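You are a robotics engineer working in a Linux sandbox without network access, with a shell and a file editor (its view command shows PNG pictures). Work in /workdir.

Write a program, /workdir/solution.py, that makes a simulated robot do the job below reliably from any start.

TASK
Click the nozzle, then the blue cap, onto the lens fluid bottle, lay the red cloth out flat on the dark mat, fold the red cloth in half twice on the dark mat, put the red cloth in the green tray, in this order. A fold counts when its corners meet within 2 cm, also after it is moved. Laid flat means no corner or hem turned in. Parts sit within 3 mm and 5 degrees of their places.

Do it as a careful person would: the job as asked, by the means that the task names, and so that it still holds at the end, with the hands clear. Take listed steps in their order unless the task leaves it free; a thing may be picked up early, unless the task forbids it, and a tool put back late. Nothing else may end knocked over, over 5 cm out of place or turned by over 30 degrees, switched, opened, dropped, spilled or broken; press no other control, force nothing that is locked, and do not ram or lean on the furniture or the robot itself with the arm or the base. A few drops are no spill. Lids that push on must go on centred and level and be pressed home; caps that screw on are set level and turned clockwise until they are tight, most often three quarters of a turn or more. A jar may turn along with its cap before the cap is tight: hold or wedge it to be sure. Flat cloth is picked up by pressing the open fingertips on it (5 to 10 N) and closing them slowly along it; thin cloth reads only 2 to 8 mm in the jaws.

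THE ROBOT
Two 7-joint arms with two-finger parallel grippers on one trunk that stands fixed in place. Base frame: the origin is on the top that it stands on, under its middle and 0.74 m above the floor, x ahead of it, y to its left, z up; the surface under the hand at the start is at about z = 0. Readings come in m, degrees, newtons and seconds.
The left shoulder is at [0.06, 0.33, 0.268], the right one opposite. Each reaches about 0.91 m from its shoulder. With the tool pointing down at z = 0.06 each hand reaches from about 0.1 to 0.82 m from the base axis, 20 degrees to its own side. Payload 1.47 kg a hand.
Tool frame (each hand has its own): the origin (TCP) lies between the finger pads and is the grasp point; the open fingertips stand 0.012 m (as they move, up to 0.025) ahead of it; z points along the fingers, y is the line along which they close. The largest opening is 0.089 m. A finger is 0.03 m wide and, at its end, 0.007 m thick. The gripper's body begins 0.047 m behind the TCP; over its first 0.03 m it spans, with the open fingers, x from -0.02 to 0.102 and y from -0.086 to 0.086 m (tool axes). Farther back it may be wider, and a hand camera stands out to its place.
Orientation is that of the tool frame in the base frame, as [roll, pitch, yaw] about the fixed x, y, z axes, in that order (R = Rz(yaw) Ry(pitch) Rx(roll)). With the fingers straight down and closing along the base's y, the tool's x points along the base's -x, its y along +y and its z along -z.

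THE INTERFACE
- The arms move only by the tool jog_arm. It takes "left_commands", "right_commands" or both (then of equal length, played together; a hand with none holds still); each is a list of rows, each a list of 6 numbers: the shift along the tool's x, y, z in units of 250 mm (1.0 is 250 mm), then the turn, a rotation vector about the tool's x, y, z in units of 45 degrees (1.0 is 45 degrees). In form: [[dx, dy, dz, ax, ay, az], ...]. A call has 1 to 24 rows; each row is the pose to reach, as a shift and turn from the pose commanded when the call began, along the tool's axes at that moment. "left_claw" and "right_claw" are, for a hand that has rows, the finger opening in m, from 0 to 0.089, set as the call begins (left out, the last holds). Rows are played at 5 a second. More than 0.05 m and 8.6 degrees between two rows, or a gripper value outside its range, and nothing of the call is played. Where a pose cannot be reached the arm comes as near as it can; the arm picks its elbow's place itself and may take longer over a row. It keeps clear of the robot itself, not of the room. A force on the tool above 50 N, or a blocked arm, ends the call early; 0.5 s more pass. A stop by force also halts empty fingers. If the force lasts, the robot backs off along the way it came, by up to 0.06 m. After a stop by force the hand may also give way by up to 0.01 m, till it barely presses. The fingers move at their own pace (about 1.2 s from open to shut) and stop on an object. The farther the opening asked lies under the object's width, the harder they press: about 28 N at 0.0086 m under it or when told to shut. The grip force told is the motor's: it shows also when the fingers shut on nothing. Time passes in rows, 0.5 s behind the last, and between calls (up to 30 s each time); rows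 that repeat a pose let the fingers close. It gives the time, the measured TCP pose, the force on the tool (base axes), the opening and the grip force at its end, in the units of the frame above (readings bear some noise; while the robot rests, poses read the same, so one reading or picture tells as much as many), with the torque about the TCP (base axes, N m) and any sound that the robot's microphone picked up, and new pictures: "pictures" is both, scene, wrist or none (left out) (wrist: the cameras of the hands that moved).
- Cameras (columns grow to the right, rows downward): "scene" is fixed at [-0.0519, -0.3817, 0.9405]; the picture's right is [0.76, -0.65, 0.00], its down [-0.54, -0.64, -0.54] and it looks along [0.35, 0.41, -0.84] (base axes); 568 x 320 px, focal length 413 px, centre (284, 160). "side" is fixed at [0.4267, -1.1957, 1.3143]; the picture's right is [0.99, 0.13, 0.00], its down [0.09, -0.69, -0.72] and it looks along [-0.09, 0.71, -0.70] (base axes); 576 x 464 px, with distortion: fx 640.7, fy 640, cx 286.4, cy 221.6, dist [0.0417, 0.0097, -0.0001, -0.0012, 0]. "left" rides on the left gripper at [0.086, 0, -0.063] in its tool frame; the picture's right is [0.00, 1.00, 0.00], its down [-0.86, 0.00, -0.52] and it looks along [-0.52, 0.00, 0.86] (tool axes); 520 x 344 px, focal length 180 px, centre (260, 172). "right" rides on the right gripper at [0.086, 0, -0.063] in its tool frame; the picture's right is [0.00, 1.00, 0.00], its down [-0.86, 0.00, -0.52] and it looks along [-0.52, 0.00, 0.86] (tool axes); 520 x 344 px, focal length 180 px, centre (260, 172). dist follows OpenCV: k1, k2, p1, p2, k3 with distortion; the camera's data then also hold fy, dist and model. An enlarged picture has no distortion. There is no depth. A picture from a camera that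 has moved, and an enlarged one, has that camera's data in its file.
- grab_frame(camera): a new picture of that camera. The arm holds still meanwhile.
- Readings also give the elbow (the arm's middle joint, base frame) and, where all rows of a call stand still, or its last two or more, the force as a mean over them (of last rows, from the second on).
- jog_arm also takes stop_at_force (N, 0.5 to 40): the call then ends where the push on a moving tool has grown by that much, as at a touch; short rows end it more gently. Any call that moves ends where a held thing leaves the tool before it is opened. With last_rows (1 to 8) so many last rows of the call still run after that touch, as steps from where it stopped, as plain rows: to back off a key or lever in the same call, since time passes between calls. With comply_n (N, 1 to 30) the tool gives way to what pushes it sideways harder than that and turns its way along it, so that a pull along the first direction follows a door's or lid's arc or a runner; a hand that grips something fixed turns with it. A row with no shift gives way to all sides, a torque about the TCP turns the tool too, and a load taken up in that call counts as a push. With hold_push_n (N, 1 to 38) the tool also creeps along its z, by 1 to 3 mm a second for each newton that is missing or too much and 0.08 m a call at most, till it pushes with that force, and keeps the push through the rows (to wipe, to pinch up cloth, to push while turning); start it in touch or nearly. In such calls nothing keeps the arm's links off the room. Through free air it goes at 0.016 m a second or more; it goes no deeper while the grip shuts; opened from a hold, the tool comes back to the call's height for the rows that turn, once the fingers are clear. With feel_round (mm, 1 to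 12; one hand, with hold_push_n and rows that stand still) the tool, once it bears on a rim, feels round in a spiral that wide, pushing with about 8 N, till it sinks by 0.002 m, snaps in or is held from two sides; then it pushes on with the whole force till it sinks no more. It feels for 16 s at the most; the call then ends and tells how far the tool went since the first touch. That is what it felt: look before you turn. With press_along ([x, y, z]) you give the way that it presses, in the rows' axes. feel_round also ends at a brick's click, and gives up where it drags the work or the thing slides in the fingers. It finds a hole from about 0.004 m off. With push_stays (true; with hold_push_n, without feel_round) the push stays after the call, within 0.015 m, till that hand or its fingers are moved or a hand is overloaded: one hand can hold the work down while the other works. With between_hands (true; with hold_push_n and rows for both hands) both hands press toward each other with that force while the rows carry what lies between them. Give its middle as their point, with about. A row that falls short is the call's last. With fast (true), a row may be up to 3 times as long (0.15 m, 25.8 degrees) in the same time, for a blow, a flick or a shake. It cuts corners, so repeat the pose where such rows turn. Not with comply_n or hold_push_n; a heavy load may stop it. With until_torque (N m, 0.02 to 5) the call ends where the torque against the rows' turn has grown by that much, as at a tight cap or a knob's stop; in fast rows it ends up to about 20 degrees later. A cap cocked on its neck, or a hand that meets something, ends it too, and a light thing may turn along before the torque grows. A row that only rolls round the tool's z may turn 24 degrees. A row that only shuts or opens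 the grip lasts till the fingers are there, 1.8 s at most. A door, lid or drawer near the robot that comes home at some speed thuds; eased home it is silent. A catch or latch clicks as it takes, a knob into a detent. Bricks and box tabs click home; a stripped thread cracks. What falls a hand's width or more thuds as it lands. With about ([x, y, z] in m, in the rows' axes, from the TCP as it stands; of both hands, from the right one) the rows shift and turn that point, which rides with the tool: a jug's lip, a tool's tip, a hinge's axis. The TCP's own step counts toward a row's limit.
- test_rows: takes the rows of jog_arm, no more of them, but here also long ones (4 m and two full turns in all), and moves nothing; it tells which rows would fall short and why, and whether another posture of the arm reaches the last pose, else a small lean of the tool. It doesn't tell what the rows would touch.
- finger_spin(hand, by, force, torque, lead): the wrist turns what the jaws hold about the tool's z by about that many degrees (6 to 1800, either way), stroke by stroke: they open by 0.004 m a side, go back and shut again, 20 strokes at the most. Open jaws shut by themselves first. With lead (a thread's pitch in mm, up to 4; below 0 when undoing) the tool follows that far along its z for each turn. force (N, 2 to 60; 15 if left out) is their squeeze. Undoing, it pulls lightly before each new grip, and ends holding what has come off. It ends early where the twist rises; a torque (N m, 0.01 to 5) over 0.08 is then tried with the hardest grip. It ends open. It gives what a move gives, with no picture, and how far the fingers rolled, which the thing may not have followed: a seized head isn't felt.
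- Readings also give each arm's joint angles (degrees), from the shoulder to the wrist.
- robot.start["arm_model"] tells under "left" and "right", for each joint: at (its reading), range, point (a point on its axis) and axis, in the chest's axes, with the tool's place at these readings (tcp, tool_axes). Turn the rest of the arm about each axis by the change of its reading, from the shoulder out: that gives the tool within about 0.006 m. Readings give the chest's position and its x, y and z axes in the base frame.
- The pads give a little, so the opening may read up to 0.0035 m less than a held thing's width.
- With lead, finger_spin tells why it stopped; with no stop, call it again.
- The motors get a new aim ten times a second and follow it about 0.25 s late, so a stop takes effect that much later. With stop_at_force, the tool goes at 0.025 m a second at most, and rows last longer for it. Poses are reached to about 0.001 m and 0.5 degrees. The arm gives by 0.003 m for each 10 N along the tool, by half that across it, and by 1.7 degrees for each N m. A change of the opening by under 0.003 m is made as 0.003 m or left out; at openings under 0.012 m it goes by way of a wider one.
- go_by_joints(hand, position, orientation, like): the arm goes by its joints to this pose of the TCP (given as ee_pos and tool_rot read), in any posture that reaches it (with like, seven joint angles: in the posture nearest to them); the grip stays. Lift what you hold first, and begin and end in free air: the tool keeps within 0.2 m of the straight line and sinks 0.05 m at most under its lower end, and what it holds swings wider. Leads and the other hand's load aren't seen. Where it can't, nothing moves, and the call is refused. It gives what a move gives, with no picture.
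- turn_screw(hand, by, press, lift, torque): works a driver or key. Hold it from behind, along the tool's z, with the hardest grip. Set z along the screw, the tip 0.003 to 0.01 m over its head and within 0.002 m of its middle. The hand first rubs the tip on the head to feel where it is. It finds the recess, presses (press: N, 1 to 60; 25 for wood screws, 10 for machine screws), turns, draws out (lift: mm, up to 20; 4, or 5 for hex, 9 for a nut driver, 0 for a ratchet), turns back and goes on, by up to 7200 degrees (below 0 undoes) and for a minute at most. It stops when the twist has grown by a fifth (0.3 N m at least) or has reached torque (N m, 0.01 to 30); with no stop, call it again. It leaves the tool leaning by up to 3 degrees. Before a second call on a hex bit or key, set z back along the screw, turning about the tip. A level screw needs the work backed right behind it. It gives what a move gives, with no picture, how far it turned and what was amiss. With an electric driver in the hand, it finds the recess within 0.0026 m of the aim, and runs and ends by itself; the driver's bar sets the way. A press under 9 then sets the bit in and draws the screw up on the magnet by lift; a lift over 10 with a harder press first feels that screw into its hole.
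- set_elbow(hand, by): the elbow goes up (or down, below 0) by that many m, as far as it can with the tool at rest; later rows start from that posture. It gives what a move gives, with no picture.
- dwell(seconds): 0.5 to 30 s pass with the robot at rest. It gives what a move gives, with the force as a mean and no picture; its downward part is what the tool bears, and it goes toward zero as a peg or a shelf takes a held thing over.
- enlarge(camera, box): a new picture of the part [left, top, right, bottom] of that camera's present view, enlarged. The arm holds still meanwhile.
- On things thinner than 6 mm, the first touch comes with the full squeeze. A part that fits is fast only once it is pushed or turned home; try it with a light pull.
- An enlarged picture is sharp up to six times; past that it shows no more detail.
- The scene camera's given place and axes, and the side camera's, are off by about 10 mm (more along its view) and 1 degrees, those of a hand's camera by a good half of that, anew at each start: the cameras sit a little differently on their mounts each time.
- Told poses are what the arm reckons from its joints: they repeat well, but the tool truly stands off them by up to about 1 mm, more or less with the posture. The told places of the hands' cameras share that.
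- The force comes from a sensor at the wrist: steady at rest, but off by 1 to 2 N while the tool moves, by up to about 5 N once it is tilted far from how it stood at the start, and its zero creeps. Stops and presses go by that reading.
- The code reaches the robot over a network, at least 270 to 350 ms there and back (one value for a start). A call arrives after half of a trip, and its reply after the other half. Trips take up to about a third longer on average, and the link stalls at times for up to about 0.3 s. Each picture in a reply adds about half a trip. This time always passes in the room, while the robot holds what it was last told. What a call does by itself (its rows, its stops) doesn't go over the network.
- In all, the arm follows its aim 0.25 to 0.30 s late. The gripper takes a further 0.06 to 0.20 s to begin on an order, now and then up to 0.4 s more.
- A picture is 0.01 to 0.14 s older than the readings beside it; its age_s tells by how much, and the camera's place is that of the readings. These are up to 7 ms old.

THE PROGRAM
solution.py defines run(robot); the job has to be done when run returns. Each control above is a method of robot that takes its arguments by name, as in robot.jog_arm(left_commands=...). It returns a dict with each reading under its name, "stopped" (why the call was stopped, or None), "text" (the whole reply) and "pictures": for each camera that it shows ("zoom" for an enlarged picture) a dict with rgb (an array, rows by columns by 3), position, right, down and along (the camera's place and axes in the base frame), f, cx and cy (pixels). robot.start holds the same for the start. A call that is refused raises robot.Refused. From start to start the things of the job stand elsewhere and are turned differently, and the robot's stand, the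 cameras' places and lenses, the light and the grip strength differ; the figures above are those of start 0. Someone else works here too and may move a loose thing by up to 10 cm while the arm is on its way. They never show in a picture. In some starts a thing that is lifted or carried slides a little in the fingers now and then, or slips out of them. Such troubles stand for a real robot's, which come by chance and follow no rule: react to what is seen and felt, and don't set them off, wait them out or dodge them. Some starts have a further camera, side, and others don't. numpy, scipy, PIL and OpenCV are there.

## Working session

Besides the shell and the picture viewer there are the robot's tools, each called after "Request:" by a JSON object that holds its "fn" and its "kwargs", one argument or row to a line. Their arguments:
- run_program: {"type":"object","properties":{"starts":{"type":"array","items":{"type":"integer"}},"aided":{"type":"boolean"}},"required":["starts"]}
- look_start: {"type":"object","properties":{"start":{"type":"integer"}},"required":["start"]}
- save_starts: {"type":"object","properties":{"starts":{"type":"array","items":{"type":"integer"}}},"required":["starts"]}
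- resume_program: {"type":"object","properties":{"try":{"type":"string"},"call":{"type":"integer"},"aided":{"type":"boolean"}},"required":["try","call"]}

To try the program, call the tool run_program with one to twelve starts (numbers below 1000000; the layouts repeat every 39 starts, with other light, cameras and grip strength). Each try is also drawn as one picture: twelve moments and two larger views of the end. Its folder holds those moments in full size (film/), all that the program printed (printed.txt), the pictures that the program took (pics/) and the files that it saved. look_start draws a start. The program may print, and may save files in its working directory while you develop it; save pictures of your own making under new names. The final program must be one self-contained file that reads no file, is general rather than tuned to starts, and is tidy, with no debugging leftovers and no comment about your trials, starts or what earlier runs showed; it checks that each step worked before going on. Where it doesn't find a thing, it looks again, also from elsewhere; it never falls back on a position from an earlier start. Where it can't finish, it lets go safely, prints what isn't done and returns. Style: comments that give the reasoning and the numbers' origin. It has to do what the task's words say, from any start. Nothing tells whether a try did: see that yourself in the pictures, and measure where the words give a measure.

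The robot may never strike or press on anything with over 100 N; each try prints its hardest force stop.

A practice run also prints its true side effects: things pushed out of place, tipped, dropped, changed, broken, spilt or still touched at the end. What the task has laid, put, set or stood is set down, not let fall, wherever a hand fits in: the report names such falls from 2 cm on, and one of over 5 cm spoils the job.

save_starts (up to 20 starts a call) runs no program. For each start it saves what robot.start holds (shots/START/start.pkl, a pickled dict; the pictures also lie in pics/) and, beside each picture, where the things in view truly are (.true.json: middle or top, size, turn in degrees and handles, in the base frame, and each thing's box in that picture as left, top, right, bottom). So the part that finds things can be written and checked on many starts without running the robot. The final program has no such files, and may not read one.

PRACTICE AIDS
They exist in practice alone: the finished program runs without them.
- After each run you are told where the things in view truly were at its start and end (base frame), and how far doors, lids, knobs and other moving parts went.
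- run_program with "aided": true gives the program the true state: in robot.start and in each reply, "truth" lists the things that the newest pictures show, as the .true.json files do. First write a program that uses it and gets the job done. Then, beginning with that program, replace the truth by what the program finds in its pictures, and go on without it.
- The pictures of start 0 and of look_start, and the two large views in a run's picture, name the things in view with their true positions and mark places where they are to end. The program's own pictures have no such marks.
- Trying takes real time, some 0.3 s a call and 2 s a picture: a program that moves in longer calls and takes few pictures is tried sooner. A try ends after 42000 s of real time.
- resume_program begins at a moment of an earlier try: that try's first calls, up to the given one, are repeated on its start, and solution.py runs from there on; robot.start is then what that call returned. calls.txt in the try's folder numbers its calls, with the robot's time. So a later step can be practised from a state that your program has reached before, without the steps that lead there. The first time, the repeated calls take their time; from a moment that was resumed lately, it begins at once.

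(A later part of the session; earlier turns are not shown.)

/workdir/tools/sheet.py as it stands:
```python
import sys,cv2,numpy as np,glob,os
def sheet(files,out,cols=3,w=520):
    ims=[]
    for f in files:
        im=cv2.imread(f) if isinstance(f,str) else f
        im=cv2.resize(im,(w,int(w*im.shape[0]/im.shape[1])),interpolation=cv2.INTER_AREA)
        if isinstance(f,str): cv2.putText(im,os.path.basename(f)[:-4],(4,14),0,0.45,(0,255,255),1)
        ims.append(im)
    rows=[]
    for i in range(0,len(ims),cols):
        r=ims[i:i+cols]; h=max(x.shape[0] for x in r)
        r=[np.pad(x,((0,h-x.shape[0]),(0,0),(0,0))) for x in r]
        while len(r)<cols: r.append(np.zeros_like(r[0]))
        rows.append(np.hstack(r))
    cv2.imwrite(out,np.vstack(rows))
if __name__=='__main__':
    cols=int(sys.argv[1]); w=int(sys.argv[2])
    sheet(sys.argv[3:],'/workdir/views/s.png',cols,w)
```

View /workdir/runs/118_start200/film.png

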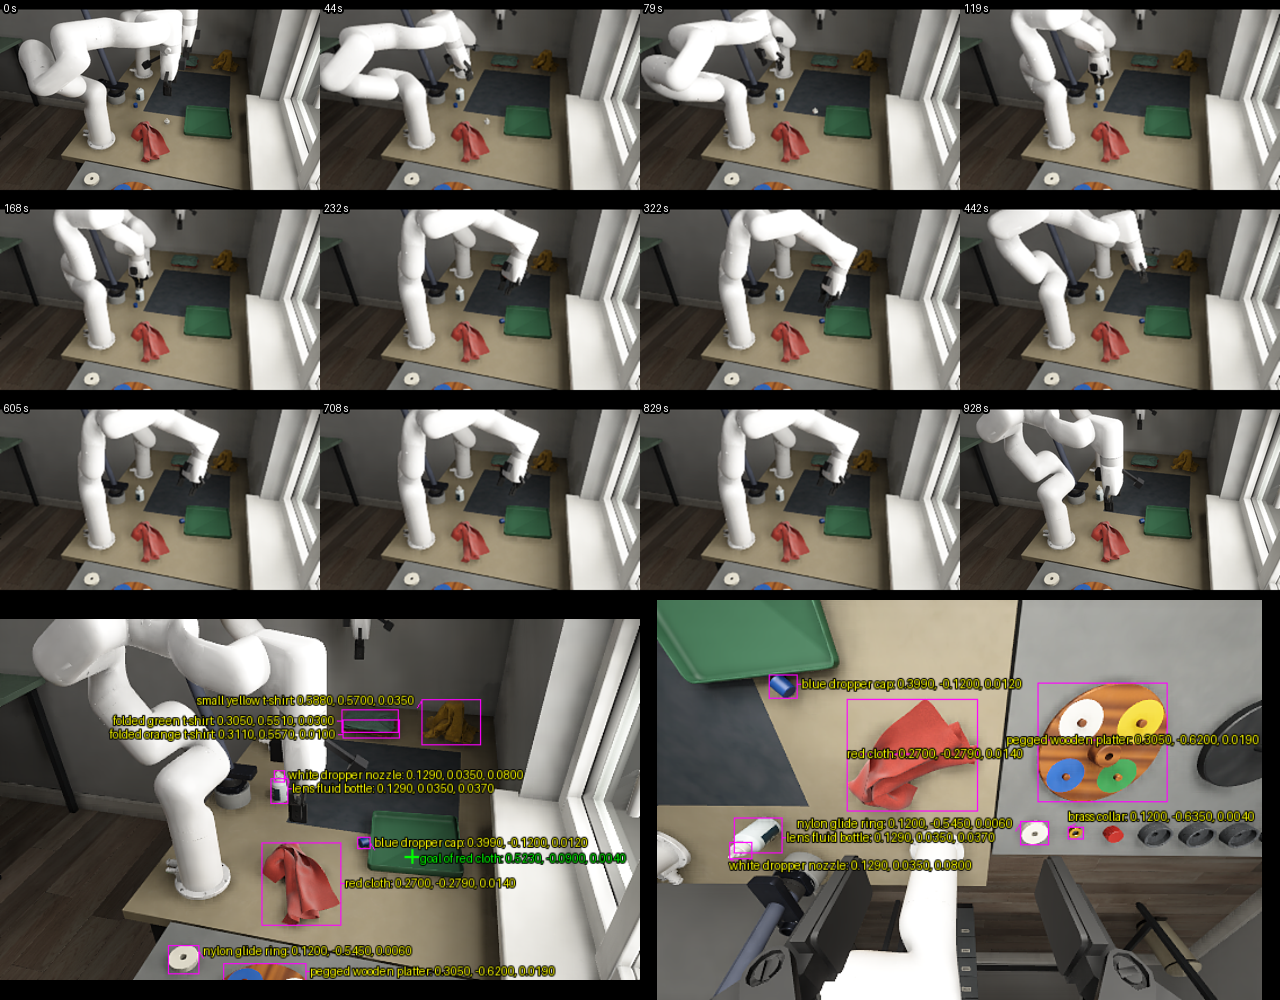

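```bash
cd /workdir && sed -n 135,290p runs/118_start200/calls.txt | awk '{printf "%s:%s:%s ", $1, $2, substr($4,1,4)} END {print ""}'; python3 tools/sheet.py 10 190 $(ls runs/118_start200/pics/*zoom.png | awk -F/ '{n=substr($NF,1,3)+0; if (n>=50 && n<300) print}' | tail -50); sed -n 1,137p dev/things.py | grep -n "CAP\b\|NOZZLE\b" | head
```

```text
135:191.1:enla 136:196.8:jog_ 137:198.1:jog_ 138:199.7:jog_ 139:200.0:grab 140:200.5:enla 141:204.0:jog_ 142:207.5:jog_ 143:209.3:jog_ 144:210.4:jog_ 145:211.9:jog_ 146:213.4:go_b 147:213.7:grab 148:214.4:enla 149:216.0:go_b 150:216.3:grab 151:216.9:enla 152:217.8:enla 153:220.7:go_b 154:222.6:jog_ 155:224.4:jog_ 156:224.7:grab 157:225.2:enla 158:226.7:jog_ 159:228.0:jog_ 160:229.6:jog_ 161:230.6:go_b 162:232.5:jog_ 163:234.3:jog_ 164:234.6:grab 165:235.1:enla 166:236.6:jog_ 167:237.9:jog_ 168:239.5:jog_ 169:240.5:go_b 170:242.3:jog_ 171:244.2:jog_ 172:244.5:grab 173:244.9:enla 174:246.6:jog_ 175:247.8:jog_ 176:249.4:jog_ 177:251.4:go_b 178:251.8:grab 179:252.5:enla 180:254.8:go_b 181:255.1:grab 182:255.8:enla 183:258.4:go_b 184:260.1:jog_ 185:261.9:jog_ 186:262.2:grab 187:262.7:enla 188:264.3:jog_ 189:265.6:jog_ 190:267.2:jog_ 191:268.2:go_b 192:269.9:jog_ 193:271.7:jog_ 194:272.0:grab 195:272.5:enla 196:274.0:jog_ 197:275.3:jog_ 198:276.9:jog_ 199:277.9:go_b 200:279.7:jog_ 201:281.6:jog_ 202:281.9:grab 203:282.4:enla 204:284.0:jog_ 205:285.3:jog_ 206:286.8:jog_ 207:288.9:go_b 208:289.2:grab 209:289.9:enla 210:292.2:go_b 211:292.5:grab 212:293.1:enla 213:295.8:go_b 214:297.4:jog_ 215:299.3:jog_ 216:299.8:grab 217:300.3:enla 218:301.9:jog_ 219:303.1:jog_ 220:304.7:jog_ 221:305.8:go_b 222:307.7:jog_ 223:309.5:jog_ 224:309.8:grab 225:310.3:enla 226:311.9:jog_ 227:313.1:jog_ 228:314.7:jog_ 229:315.7:go_b 230:317.4:jog_ 231:319.2:jog_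 232:319.5:grab 233:320.0:enla 234:321.7:jog_ 235:322.9:jog_ 236:324.5:jog_ 237:326.5:go_b 238:326.8:grab 239:327.5:enla 240:329.9:go_b 241:330.2:grab 242:330.8:enla 243:333.3:go_b 244:335.1:jog_ 245:336.9:jog_ 246:337.3:grab 247:337.7:enla 248:339.3:jog_ 249:340.6:jog_ 250:342.2:jog_ 251:343.2:go_b 252:345.0:jog_ 253:346.9:jog_ 254:347.2:grab 255:347.7:enla 256:349.3:jog_ 257:350.5:jog_ 258:352.1:jog_ 259:353.2:go_b 260:355.0:jog_ 261:356.8:jog_ 262:357.2:grab 263:357.6:enla 264:359.2:jog_ 265:360.4:jog_ 266:362.0:jog_ 267:364.2:go_b 268:364.5:grab 269:365.2:enla 270:367.5:go_b 271:367.8:grab 272:368.5:enla 273:370.9:go_b 274:372.6:jog_ 275:374.4:jog_ 276:374.7:grab 277:375.2:enla 278:376.8:jog_ 279:378.0:jog_ 280:379.6:jog_ 281:380.6:go_b 282:382.3:jog_ 283:384.1:jog_ 284:384.4:grab 285:384.9:enla 286:386.5:jog_ 287:387.8:jog_ 288:389.4:jog_ 289:390.4:go_b 290:392.2:jog_ 
87:NOZZLE = Part("nozzle", [(0.0007, 0.0135), (0.0118, 0.0135), (0.0126, 0.0128), (0.0127, 0.0073), (0.0195, 0.0073),
89:CAP = Part("blue cap", [(0, 0.0118), (0.0193, 0.0118), (0.02, 0.011)], lies=(90,))
112:    if part is not CAP:
```

View /workdir/views/s.png

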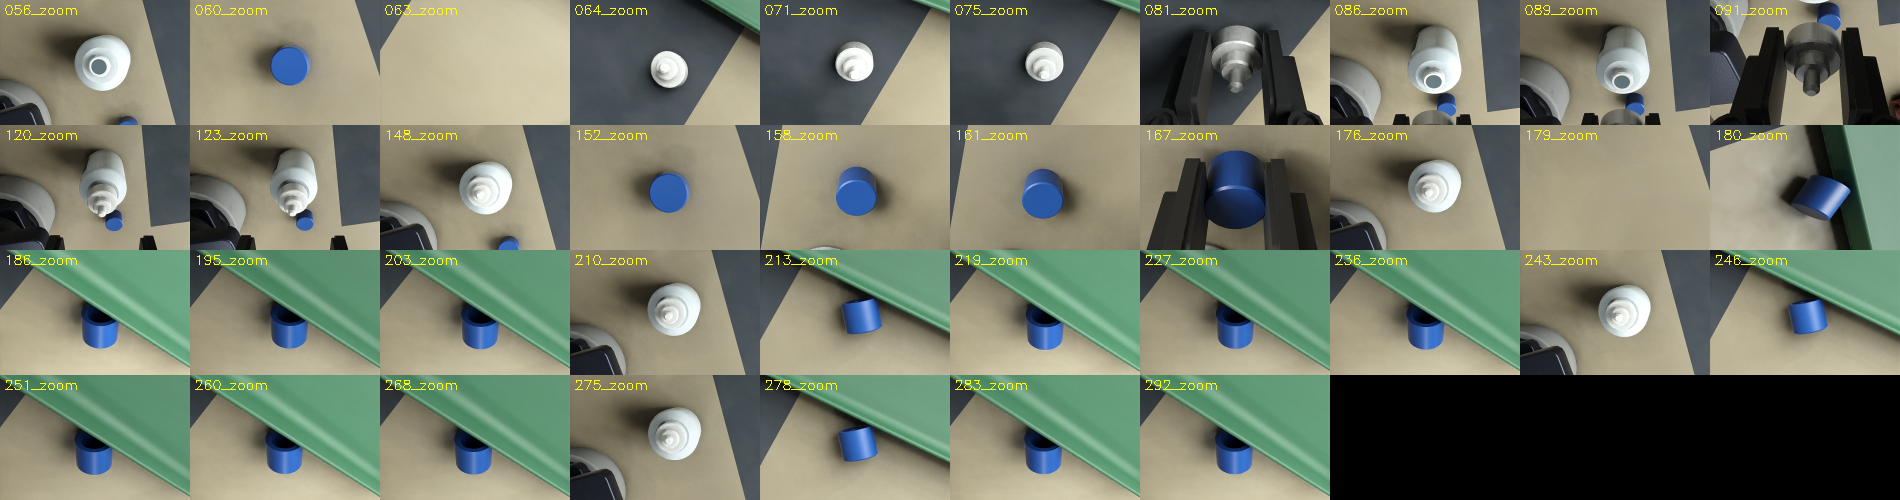

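```bash
cd /workdir; ls runs/118_start224 runs/118_start224/film; cat runs/118_start224/printed.txt | tail -40; tail -30 runs/118_start224/calls.txt | cut -c1-400
```

```text
runs/118_start224:
calls.txt
film
film.png
pics
printed.txt
solution.py

runs/118_start224/film:
00_0s.png
01_29s.png
02_65s.png
03_90s.png
04_137s.png
05_170s.png
06_240s.png
07_298s.png
08_414s.png
09_520s.png
10_677s.png
11_750s.png
Stopped: the left hand can't rise. Not done: fold the cloth twice; put the cloth in the tray.
Traceback (most recent call last):
  File "solution.py", line 2520, in run
    clear_hands(bench)
    ~~~~~~~~~~~^^^^^^^
  File "solution.py", line 2500, in clear_hands
    bench.park(hand)
    ~~~~~~~~~~^^^^^^
  File "solution.py", line 949, in park
    self.go(hand, self.parking[hand])
    ~~~~~~~^^^^^^^^^^^^^^^^^^^^^^^^^^
  File "solution.py", line 913, in go
    self.work_free(hand)
    ~~~~~~~~~~~~~~^^^^^^
  File "solution.py", line 932, in work_free
    raise Failed(f"the {hand} hand can't rise")
<run_path>.Failed: the left hand can't rise
387 713.6 s jog_arm
388 714.8 s jog_arm
389 716.5 s jog_arm
390 717.8 s jog_arm
391 719.0 s set_elbow
392 720.1 s jog_arm
393 721.4 s jog_arm
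394 722.6 s set_elbow
395 723.8 s jog_arm
396 725.2 s jog_arm
397 726.4 s set_elbow
398 727.5 s jog_arm
399 728.8 s jog_arm
400 730.0 s set_elbow
401 731.4 s jog_arm
402 732.5 s jog_arm
403 733.6 s jog_arm
404 734.7 s jog_arm
405 736.1 s jog_arm
406 737.4 s set_elbow
407 738.5 s jog_arm
408 739.8 s jog_arm
409 741.0 s set_elbow
410 742.5 s jog_arm
411 743.8 s jog_arm
412 745.0 s set_elbow
413 746.1 s jog_arm
414 747.2 s jog_arm
415 748.4 s set_elbow
416 749.6 s jog_arm
```

```bash
cd /workdir; cat dev/main.py dev/bench.py
```

```text
def cloth_into_tray(bench, done):
    """Lay the cloth flat, fold it and stow it. A fold that comes out askew is opened and made anew."""
    flattener, folder = Flattener(bench), Folder(bench)
    for attempt in range(10):
        del done[2:]
        shape = flattener.lay_flat(folder.loose)
        done.append(STEPS[2])
        result(folder, shape, "flat")  #DEV
        try:
            shape = folder.fold_twice(shape)
            shape = trials(folder, shape)  #DEV
            done.append(STEPS[3])
            # Each new attempt adds creases, so it is judged a little less strictly.
            folder.stow(shape, 0.004 + 0.0015 * attempt)
            return done.append(STEPS[4])
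        except Setback as setback:
            print("Trying again:", setback)
    raise Failed("the cloth's corners would not meet")


def clear_hands(bench):
    """Set down whatever a hand still holds, and take both hands up and aside."""
    for hand in HANDS:
        try:
            if 0.0006 < bench.opening(hand) < 0.03:
                bench.touch(hand, bench.aim[hand])
                bench.stay([hand], 2, claw=0.045)
            bench.rise([hand], max(CLEAR, bench.aim[hand].z))
        except bench.robot.Refused as refusal:
            print(f"The {hand} hand can't rise: {refusal}")
    for hand in HANDS:
        bench.park(hand)


STEPS = ("click the nozzle onto the bottle", "click the blue cap on", "lay the cloth out flat",
         "fold the cloth twice", "put the cloth in the tray")


def run(robot):
    robot = Spy(robot)  #DEV
    bench, done = Bench(robot), []
    try:
        bench.survey()
        assembler = Assembler(bench)
        for part, step in zip((NOZZLE, CAP), STEPS):
            if skip_assembly(bench): done.append(step); continue  #DEV
            assembler.fit(part)
            check(assembler, "DONE")  #DEV
            done.append(step)
        # The search for the cloth begins on the right hand's side of the table.
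        bench.room.things["cloth"] = bench.room.mat.middle + (-0.1, -0.45)
        cloth_into_tray(bench, done)
    except (Failed, robot.Refused) as problem:
        print(f"Stopped: {problem}. Not done: {'; '.join(STEPS[len(done):])}.")
    except Exception: LOG("EXC", traceback.format_exc()); print("BUG")  #DEV
    clear_hands(bench)
    finish(bench)  #DEV

FINGERTIP = 0.025   # nearly shut, the fingertips stand this far ahead of the TCP
CLEAR = 0.20        # at this height the fingers pass over everything on the table
NEAR = 0.42         # this near its shoulder a hand can swing and turn clear of the wall
# Views of the table before the robot (hand, place and height of the camera, yaw), each wrist turned three ways.
SURVEY = (("right", (0.36, 0.0), 0.36, -80), ("right", (0.26, -0.03), 0.40, 10), ("right", (0.28, 0.03), 0.42, 100),
          ("left", (0.38, 0.18), 0.45, 0), ("left", (0.36, 0.12), 0.36, -100), ("left", (0.38, 0.25), 0.40, 90))


def drawn_in(hand, pose):
    return pose.but(xy=SHOULDER[hand][:2] + NEAR * heading(arm_azimuth(hand, pose.xy)), z=min(pose.z, 0.35), lean=(0, 0))


def by_fingertips(hand, xy, yaw, lean=(0.0, 0.0)):
    """The pose whose shut fingertips touch the table at xy."""
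    pose = within_reach(hand, Pose(xy, FINGERTIP, wrist_yaw(hand, xy, yaw), lean))
    return pose.but(xy=pose.xy - FINGERTIP * pose.R[:2, 2])


def astride(hand, xy, yaw, lean=(0.0, 0.0)):
    """The pose whose open fingertips touch the table to both sides of xy.

    For reach it may only lean along the gap between them, or one finger would stay in the air. It
    then stands on the fingers' rear corners, 15 mm from their middle, so it goes forward for that.
    """
    yaw = wrist_yaw(hand, xy, yaw)
    for more in sorted(range(-39, 40, 3), key=abs):
        pose = Pose(xy + heading(yaw) * np.clip(more / 600, -0.01, 0.01), FINGERTIP, yaw, lean + heading(yaw) * more)
        pose = pose.but(xy=pose.xy - FINGERTIP * pose.R[:2, 2])
        if 0.148 < stretch(hand, pose) < 0.635:
            return pose
    return Pose(xy, FINGERTIP, yaw, lean)


class Bench(Arms):
    """The arms with their cameras, and what they have found out about the table."""

    def __init__(self, robot):
        super().__init__(robot)
        self.room = Room()
        self.mounts = {hand: np.zeros(6) for hand in HANDS}
        # Where a hand waits: high, on its own side, out of the other hand's way and view.
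        self.parking = {"left": Pose((0.26, 0.48), 0.28, 10), "right": Pose((0.33, -0.38), 0.30, 0)}

    def go(self, hand, pose):
        """Take an empty hand to a pose high over the table, with its fingers open. True if it got there."""
        if self.aim[hand].z < CLEAR - 0.01 or self.opening(hand) < OPEN - 0.005:
            self.move({hand: self.aim[hand].but(z=max(CLEAR, self.aim[hand].z))}, claw=OPEN)
        self.work_free(hand)
        stops = [pose]
        if self.room.mat is not None and self.arc_room(hand, self.aim[hand], pose) < 0.02:
            stops = [drawn_in(hand, end) for end in (self.aim[hand], pose) if arm_radius(hand, end.xy) > NEAR + 0.01] + stops
        for stop in stops:
            try:
                if not self.swing(hand, stop):
                    return False
            except self.robot.Refused:
                if self.room.mat is None or self.room.before_wall(body(hand, within_reach(hand, stop))) > 0:
                    self.move({hand: within_reach(hand, stop)}, rest=1, stop_at_force=15)
        return dist(self.aim[hand].p, pose.p) < 0.015

    def work_free(self, hand):
        """Raise a hand that a joint at its end keeps down: going by its joints from there, it could sink onto the table."""
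        for count in itertools.count():
            if self.aim[hand].z > CLEAR - 0.05:
                return
            if count == 4:
                raise Failed(f"the {hand} hand can't rise")
            pose = self.aim[hand]
            pose = pose.but(yaw=pose.yaw + np.clip(arm_azimuth(hand, pose.xy) - pose.yaw, -15, 15))
            self.move({hand: pose}, stop_at_force=10)
            self.note(self.robot.set_elbow(hand=hand, by=0.2))
            self.move({hand: within_reach(hand, pose.but(z=CLEAR, lean=(0, 0)))}, stop_at_force=10)

    def arc_room(self, hand, a, b):
        """Going by its joints, a hand swings round its shoulder; how far from the wall does it stay at the least?"""
        radius = max(arm_radius(hand, a.xy), arm_radius(hand, b.xy))
        bearings = np.linspace(arm_azimuth(hand, a.xy), arm_azimuth(hand, b.xy), 9)
        poses = [a.toward(b, t).but(xy=SHOULDER[hand][:2] + radius * heading(bearing))
                 for t, bearing in zip(np.linspace(0, 1, 9), bearings)]
        return min(self.room.before_wall(body(hand, pose)[:9]) for pose in poses)

    def park(self, hand):
        if dist(self.aim[hand].p, self.parking[hand].p) > 0.01:
            self.go(hand, self.parking[hand])

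    def picture(self, hand):
        """A new picture. The camera's told place strays from the told tool by a millimetre, so it is worked out anew."""
        data = self.note(self.robot.grab_frame(camera=hand))["pictures"][hand]
        pose = self.measured(hand)
        return Picture({**data, "position": pose.p + pose.R @ CAMERA_IN_TOOL}, self.mounts[hand])

    def close_up(self, hand, picture, points, border=8):
        """An enlarged picture of the part of the present view that holds these points."""
        pixels = picture.project(points)
        low = np.maximum(pixels.min(axis=0) - border, 0)
        high = np.minimum(pixels.max(axis=0) + border, picture.rgb.shape[1::-1])
        box = [int(edge) for edge in (*low, *high)]
        data = self.robot.enlarge(camera=hand, box=box)["pictures"]["zoom"]
        return Picture({**data, "position": picture.data["position"]}, self.mounts[hand])

    def look(self, hand, xy, height, yaw):
        if self.room.mat is not None:
            # The walls behind the mat and to its left leave no room to look from farther out.
            xy = np.minimum(xy, self.room.mat.middle + (0.17, 0.25))
        # Nor can the arm fold up so far as to look down close by its shoulder.
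        xy = xy + heading(arm_azimuth(hand, xy)) * max(0.2 - arm_radius(hand, xy), 0)
        self.park(OTHER[hand])
        self.go(hand, camera_over(hand, xy, height, yaw))
        return self.picture(hand)

    def survey(self):
        """Find the mat and the tray, and calibrate both hand cameras on the mat's edges."""
        self.park("left")
        views = []
        for aside in (0.0, -0.06, 0.06):
            for hand, (x, y), height, yaw in SURVEY:
                views.append((hand, self.look(hand, (x, y + aside), height, yaw).data))
            mat = find_mat([Picture(data) for _, data in views])
            if mat is not None:
                mounts, mat, error = calibrate(views, mat)
                LOG("CALIB", error, mat.middle, mat.size, mounts)  #DEV
                if error < 0.6 and dist(mat.size, MAT_SIZE) < 0.015:
                    self.mounts, self.room.mat = mounts, mat
                    self.parking["left"] = Pose((0.26, max(0.48, mat.middle[1] + 0.36)), 0.28, 10)
                    return self.find_tray()
        raise Failed("the dark mat is nowhere in sight")

    def find_tray(self):
        """Look for the tray beside the mat, and measure it from straight above."""
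        mat = self.room.mat
        around = mat.middle + (0.1, -0.35) if self.room.tray is None else self.room.tray.middle
        for turn in (0, 0, -30, 30, 0):
            tray = spot_tray(self.look("right", around, 0.42, turn), mat)
            if tray is None:
                around = around + (-0.06, turn / 200)
            elif dist(tray.middle, around) < 0.07 and np.abs(tray.size - TRAY_SIZE).max() < 0.012:
                self.room.tray = Rectangle(tray.middle, tray.yaw, (TRAY_SIZE, TRAY_SIZE))
                LOG("TRAY", tray.middle, tray.yaw, tray.size, tr(self, "green tray"))  #DEV
                return
            else:
                around = np.minimum(tray.middle, mat.middle + 0.2)
        # With the cloth over its rim the tray can't be measured, and its last place stands.
        if self.room.tray is None:
            raise Failed("the green tray is nowhere in sight")

    def touch(self, hand, pose, thickness=0.012):
        """Lower the hand at this place until the fingertips meet what lies there, no thicker than told."""
        # The force reading wavers while the tool moves, so a stop in mid-air is no touch.
        for _ in range(3):
            self.move({hand: pose.but(z=FINGERTIP - 0.02)}, speed=0.025, stop_at_force=3)
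            if self.aim[hand].z < FINGERTIP + thickness:
                return True
        return False

    def shift(self, hands, by=(0.0, 0.0), up=0.0, **options):
        return self.move({hand: self.aim[hand].but(xy=self.aim[hand].xy + by, z=self.aim[hand].z + up)
                          for hand in hands}, **options)

    def rise(self, hands, z=CLEAR, **options):
        return self.move({hand: within_reach(hand, self.aim[hand].but(z=z)) for hand in hands}, **options)
```

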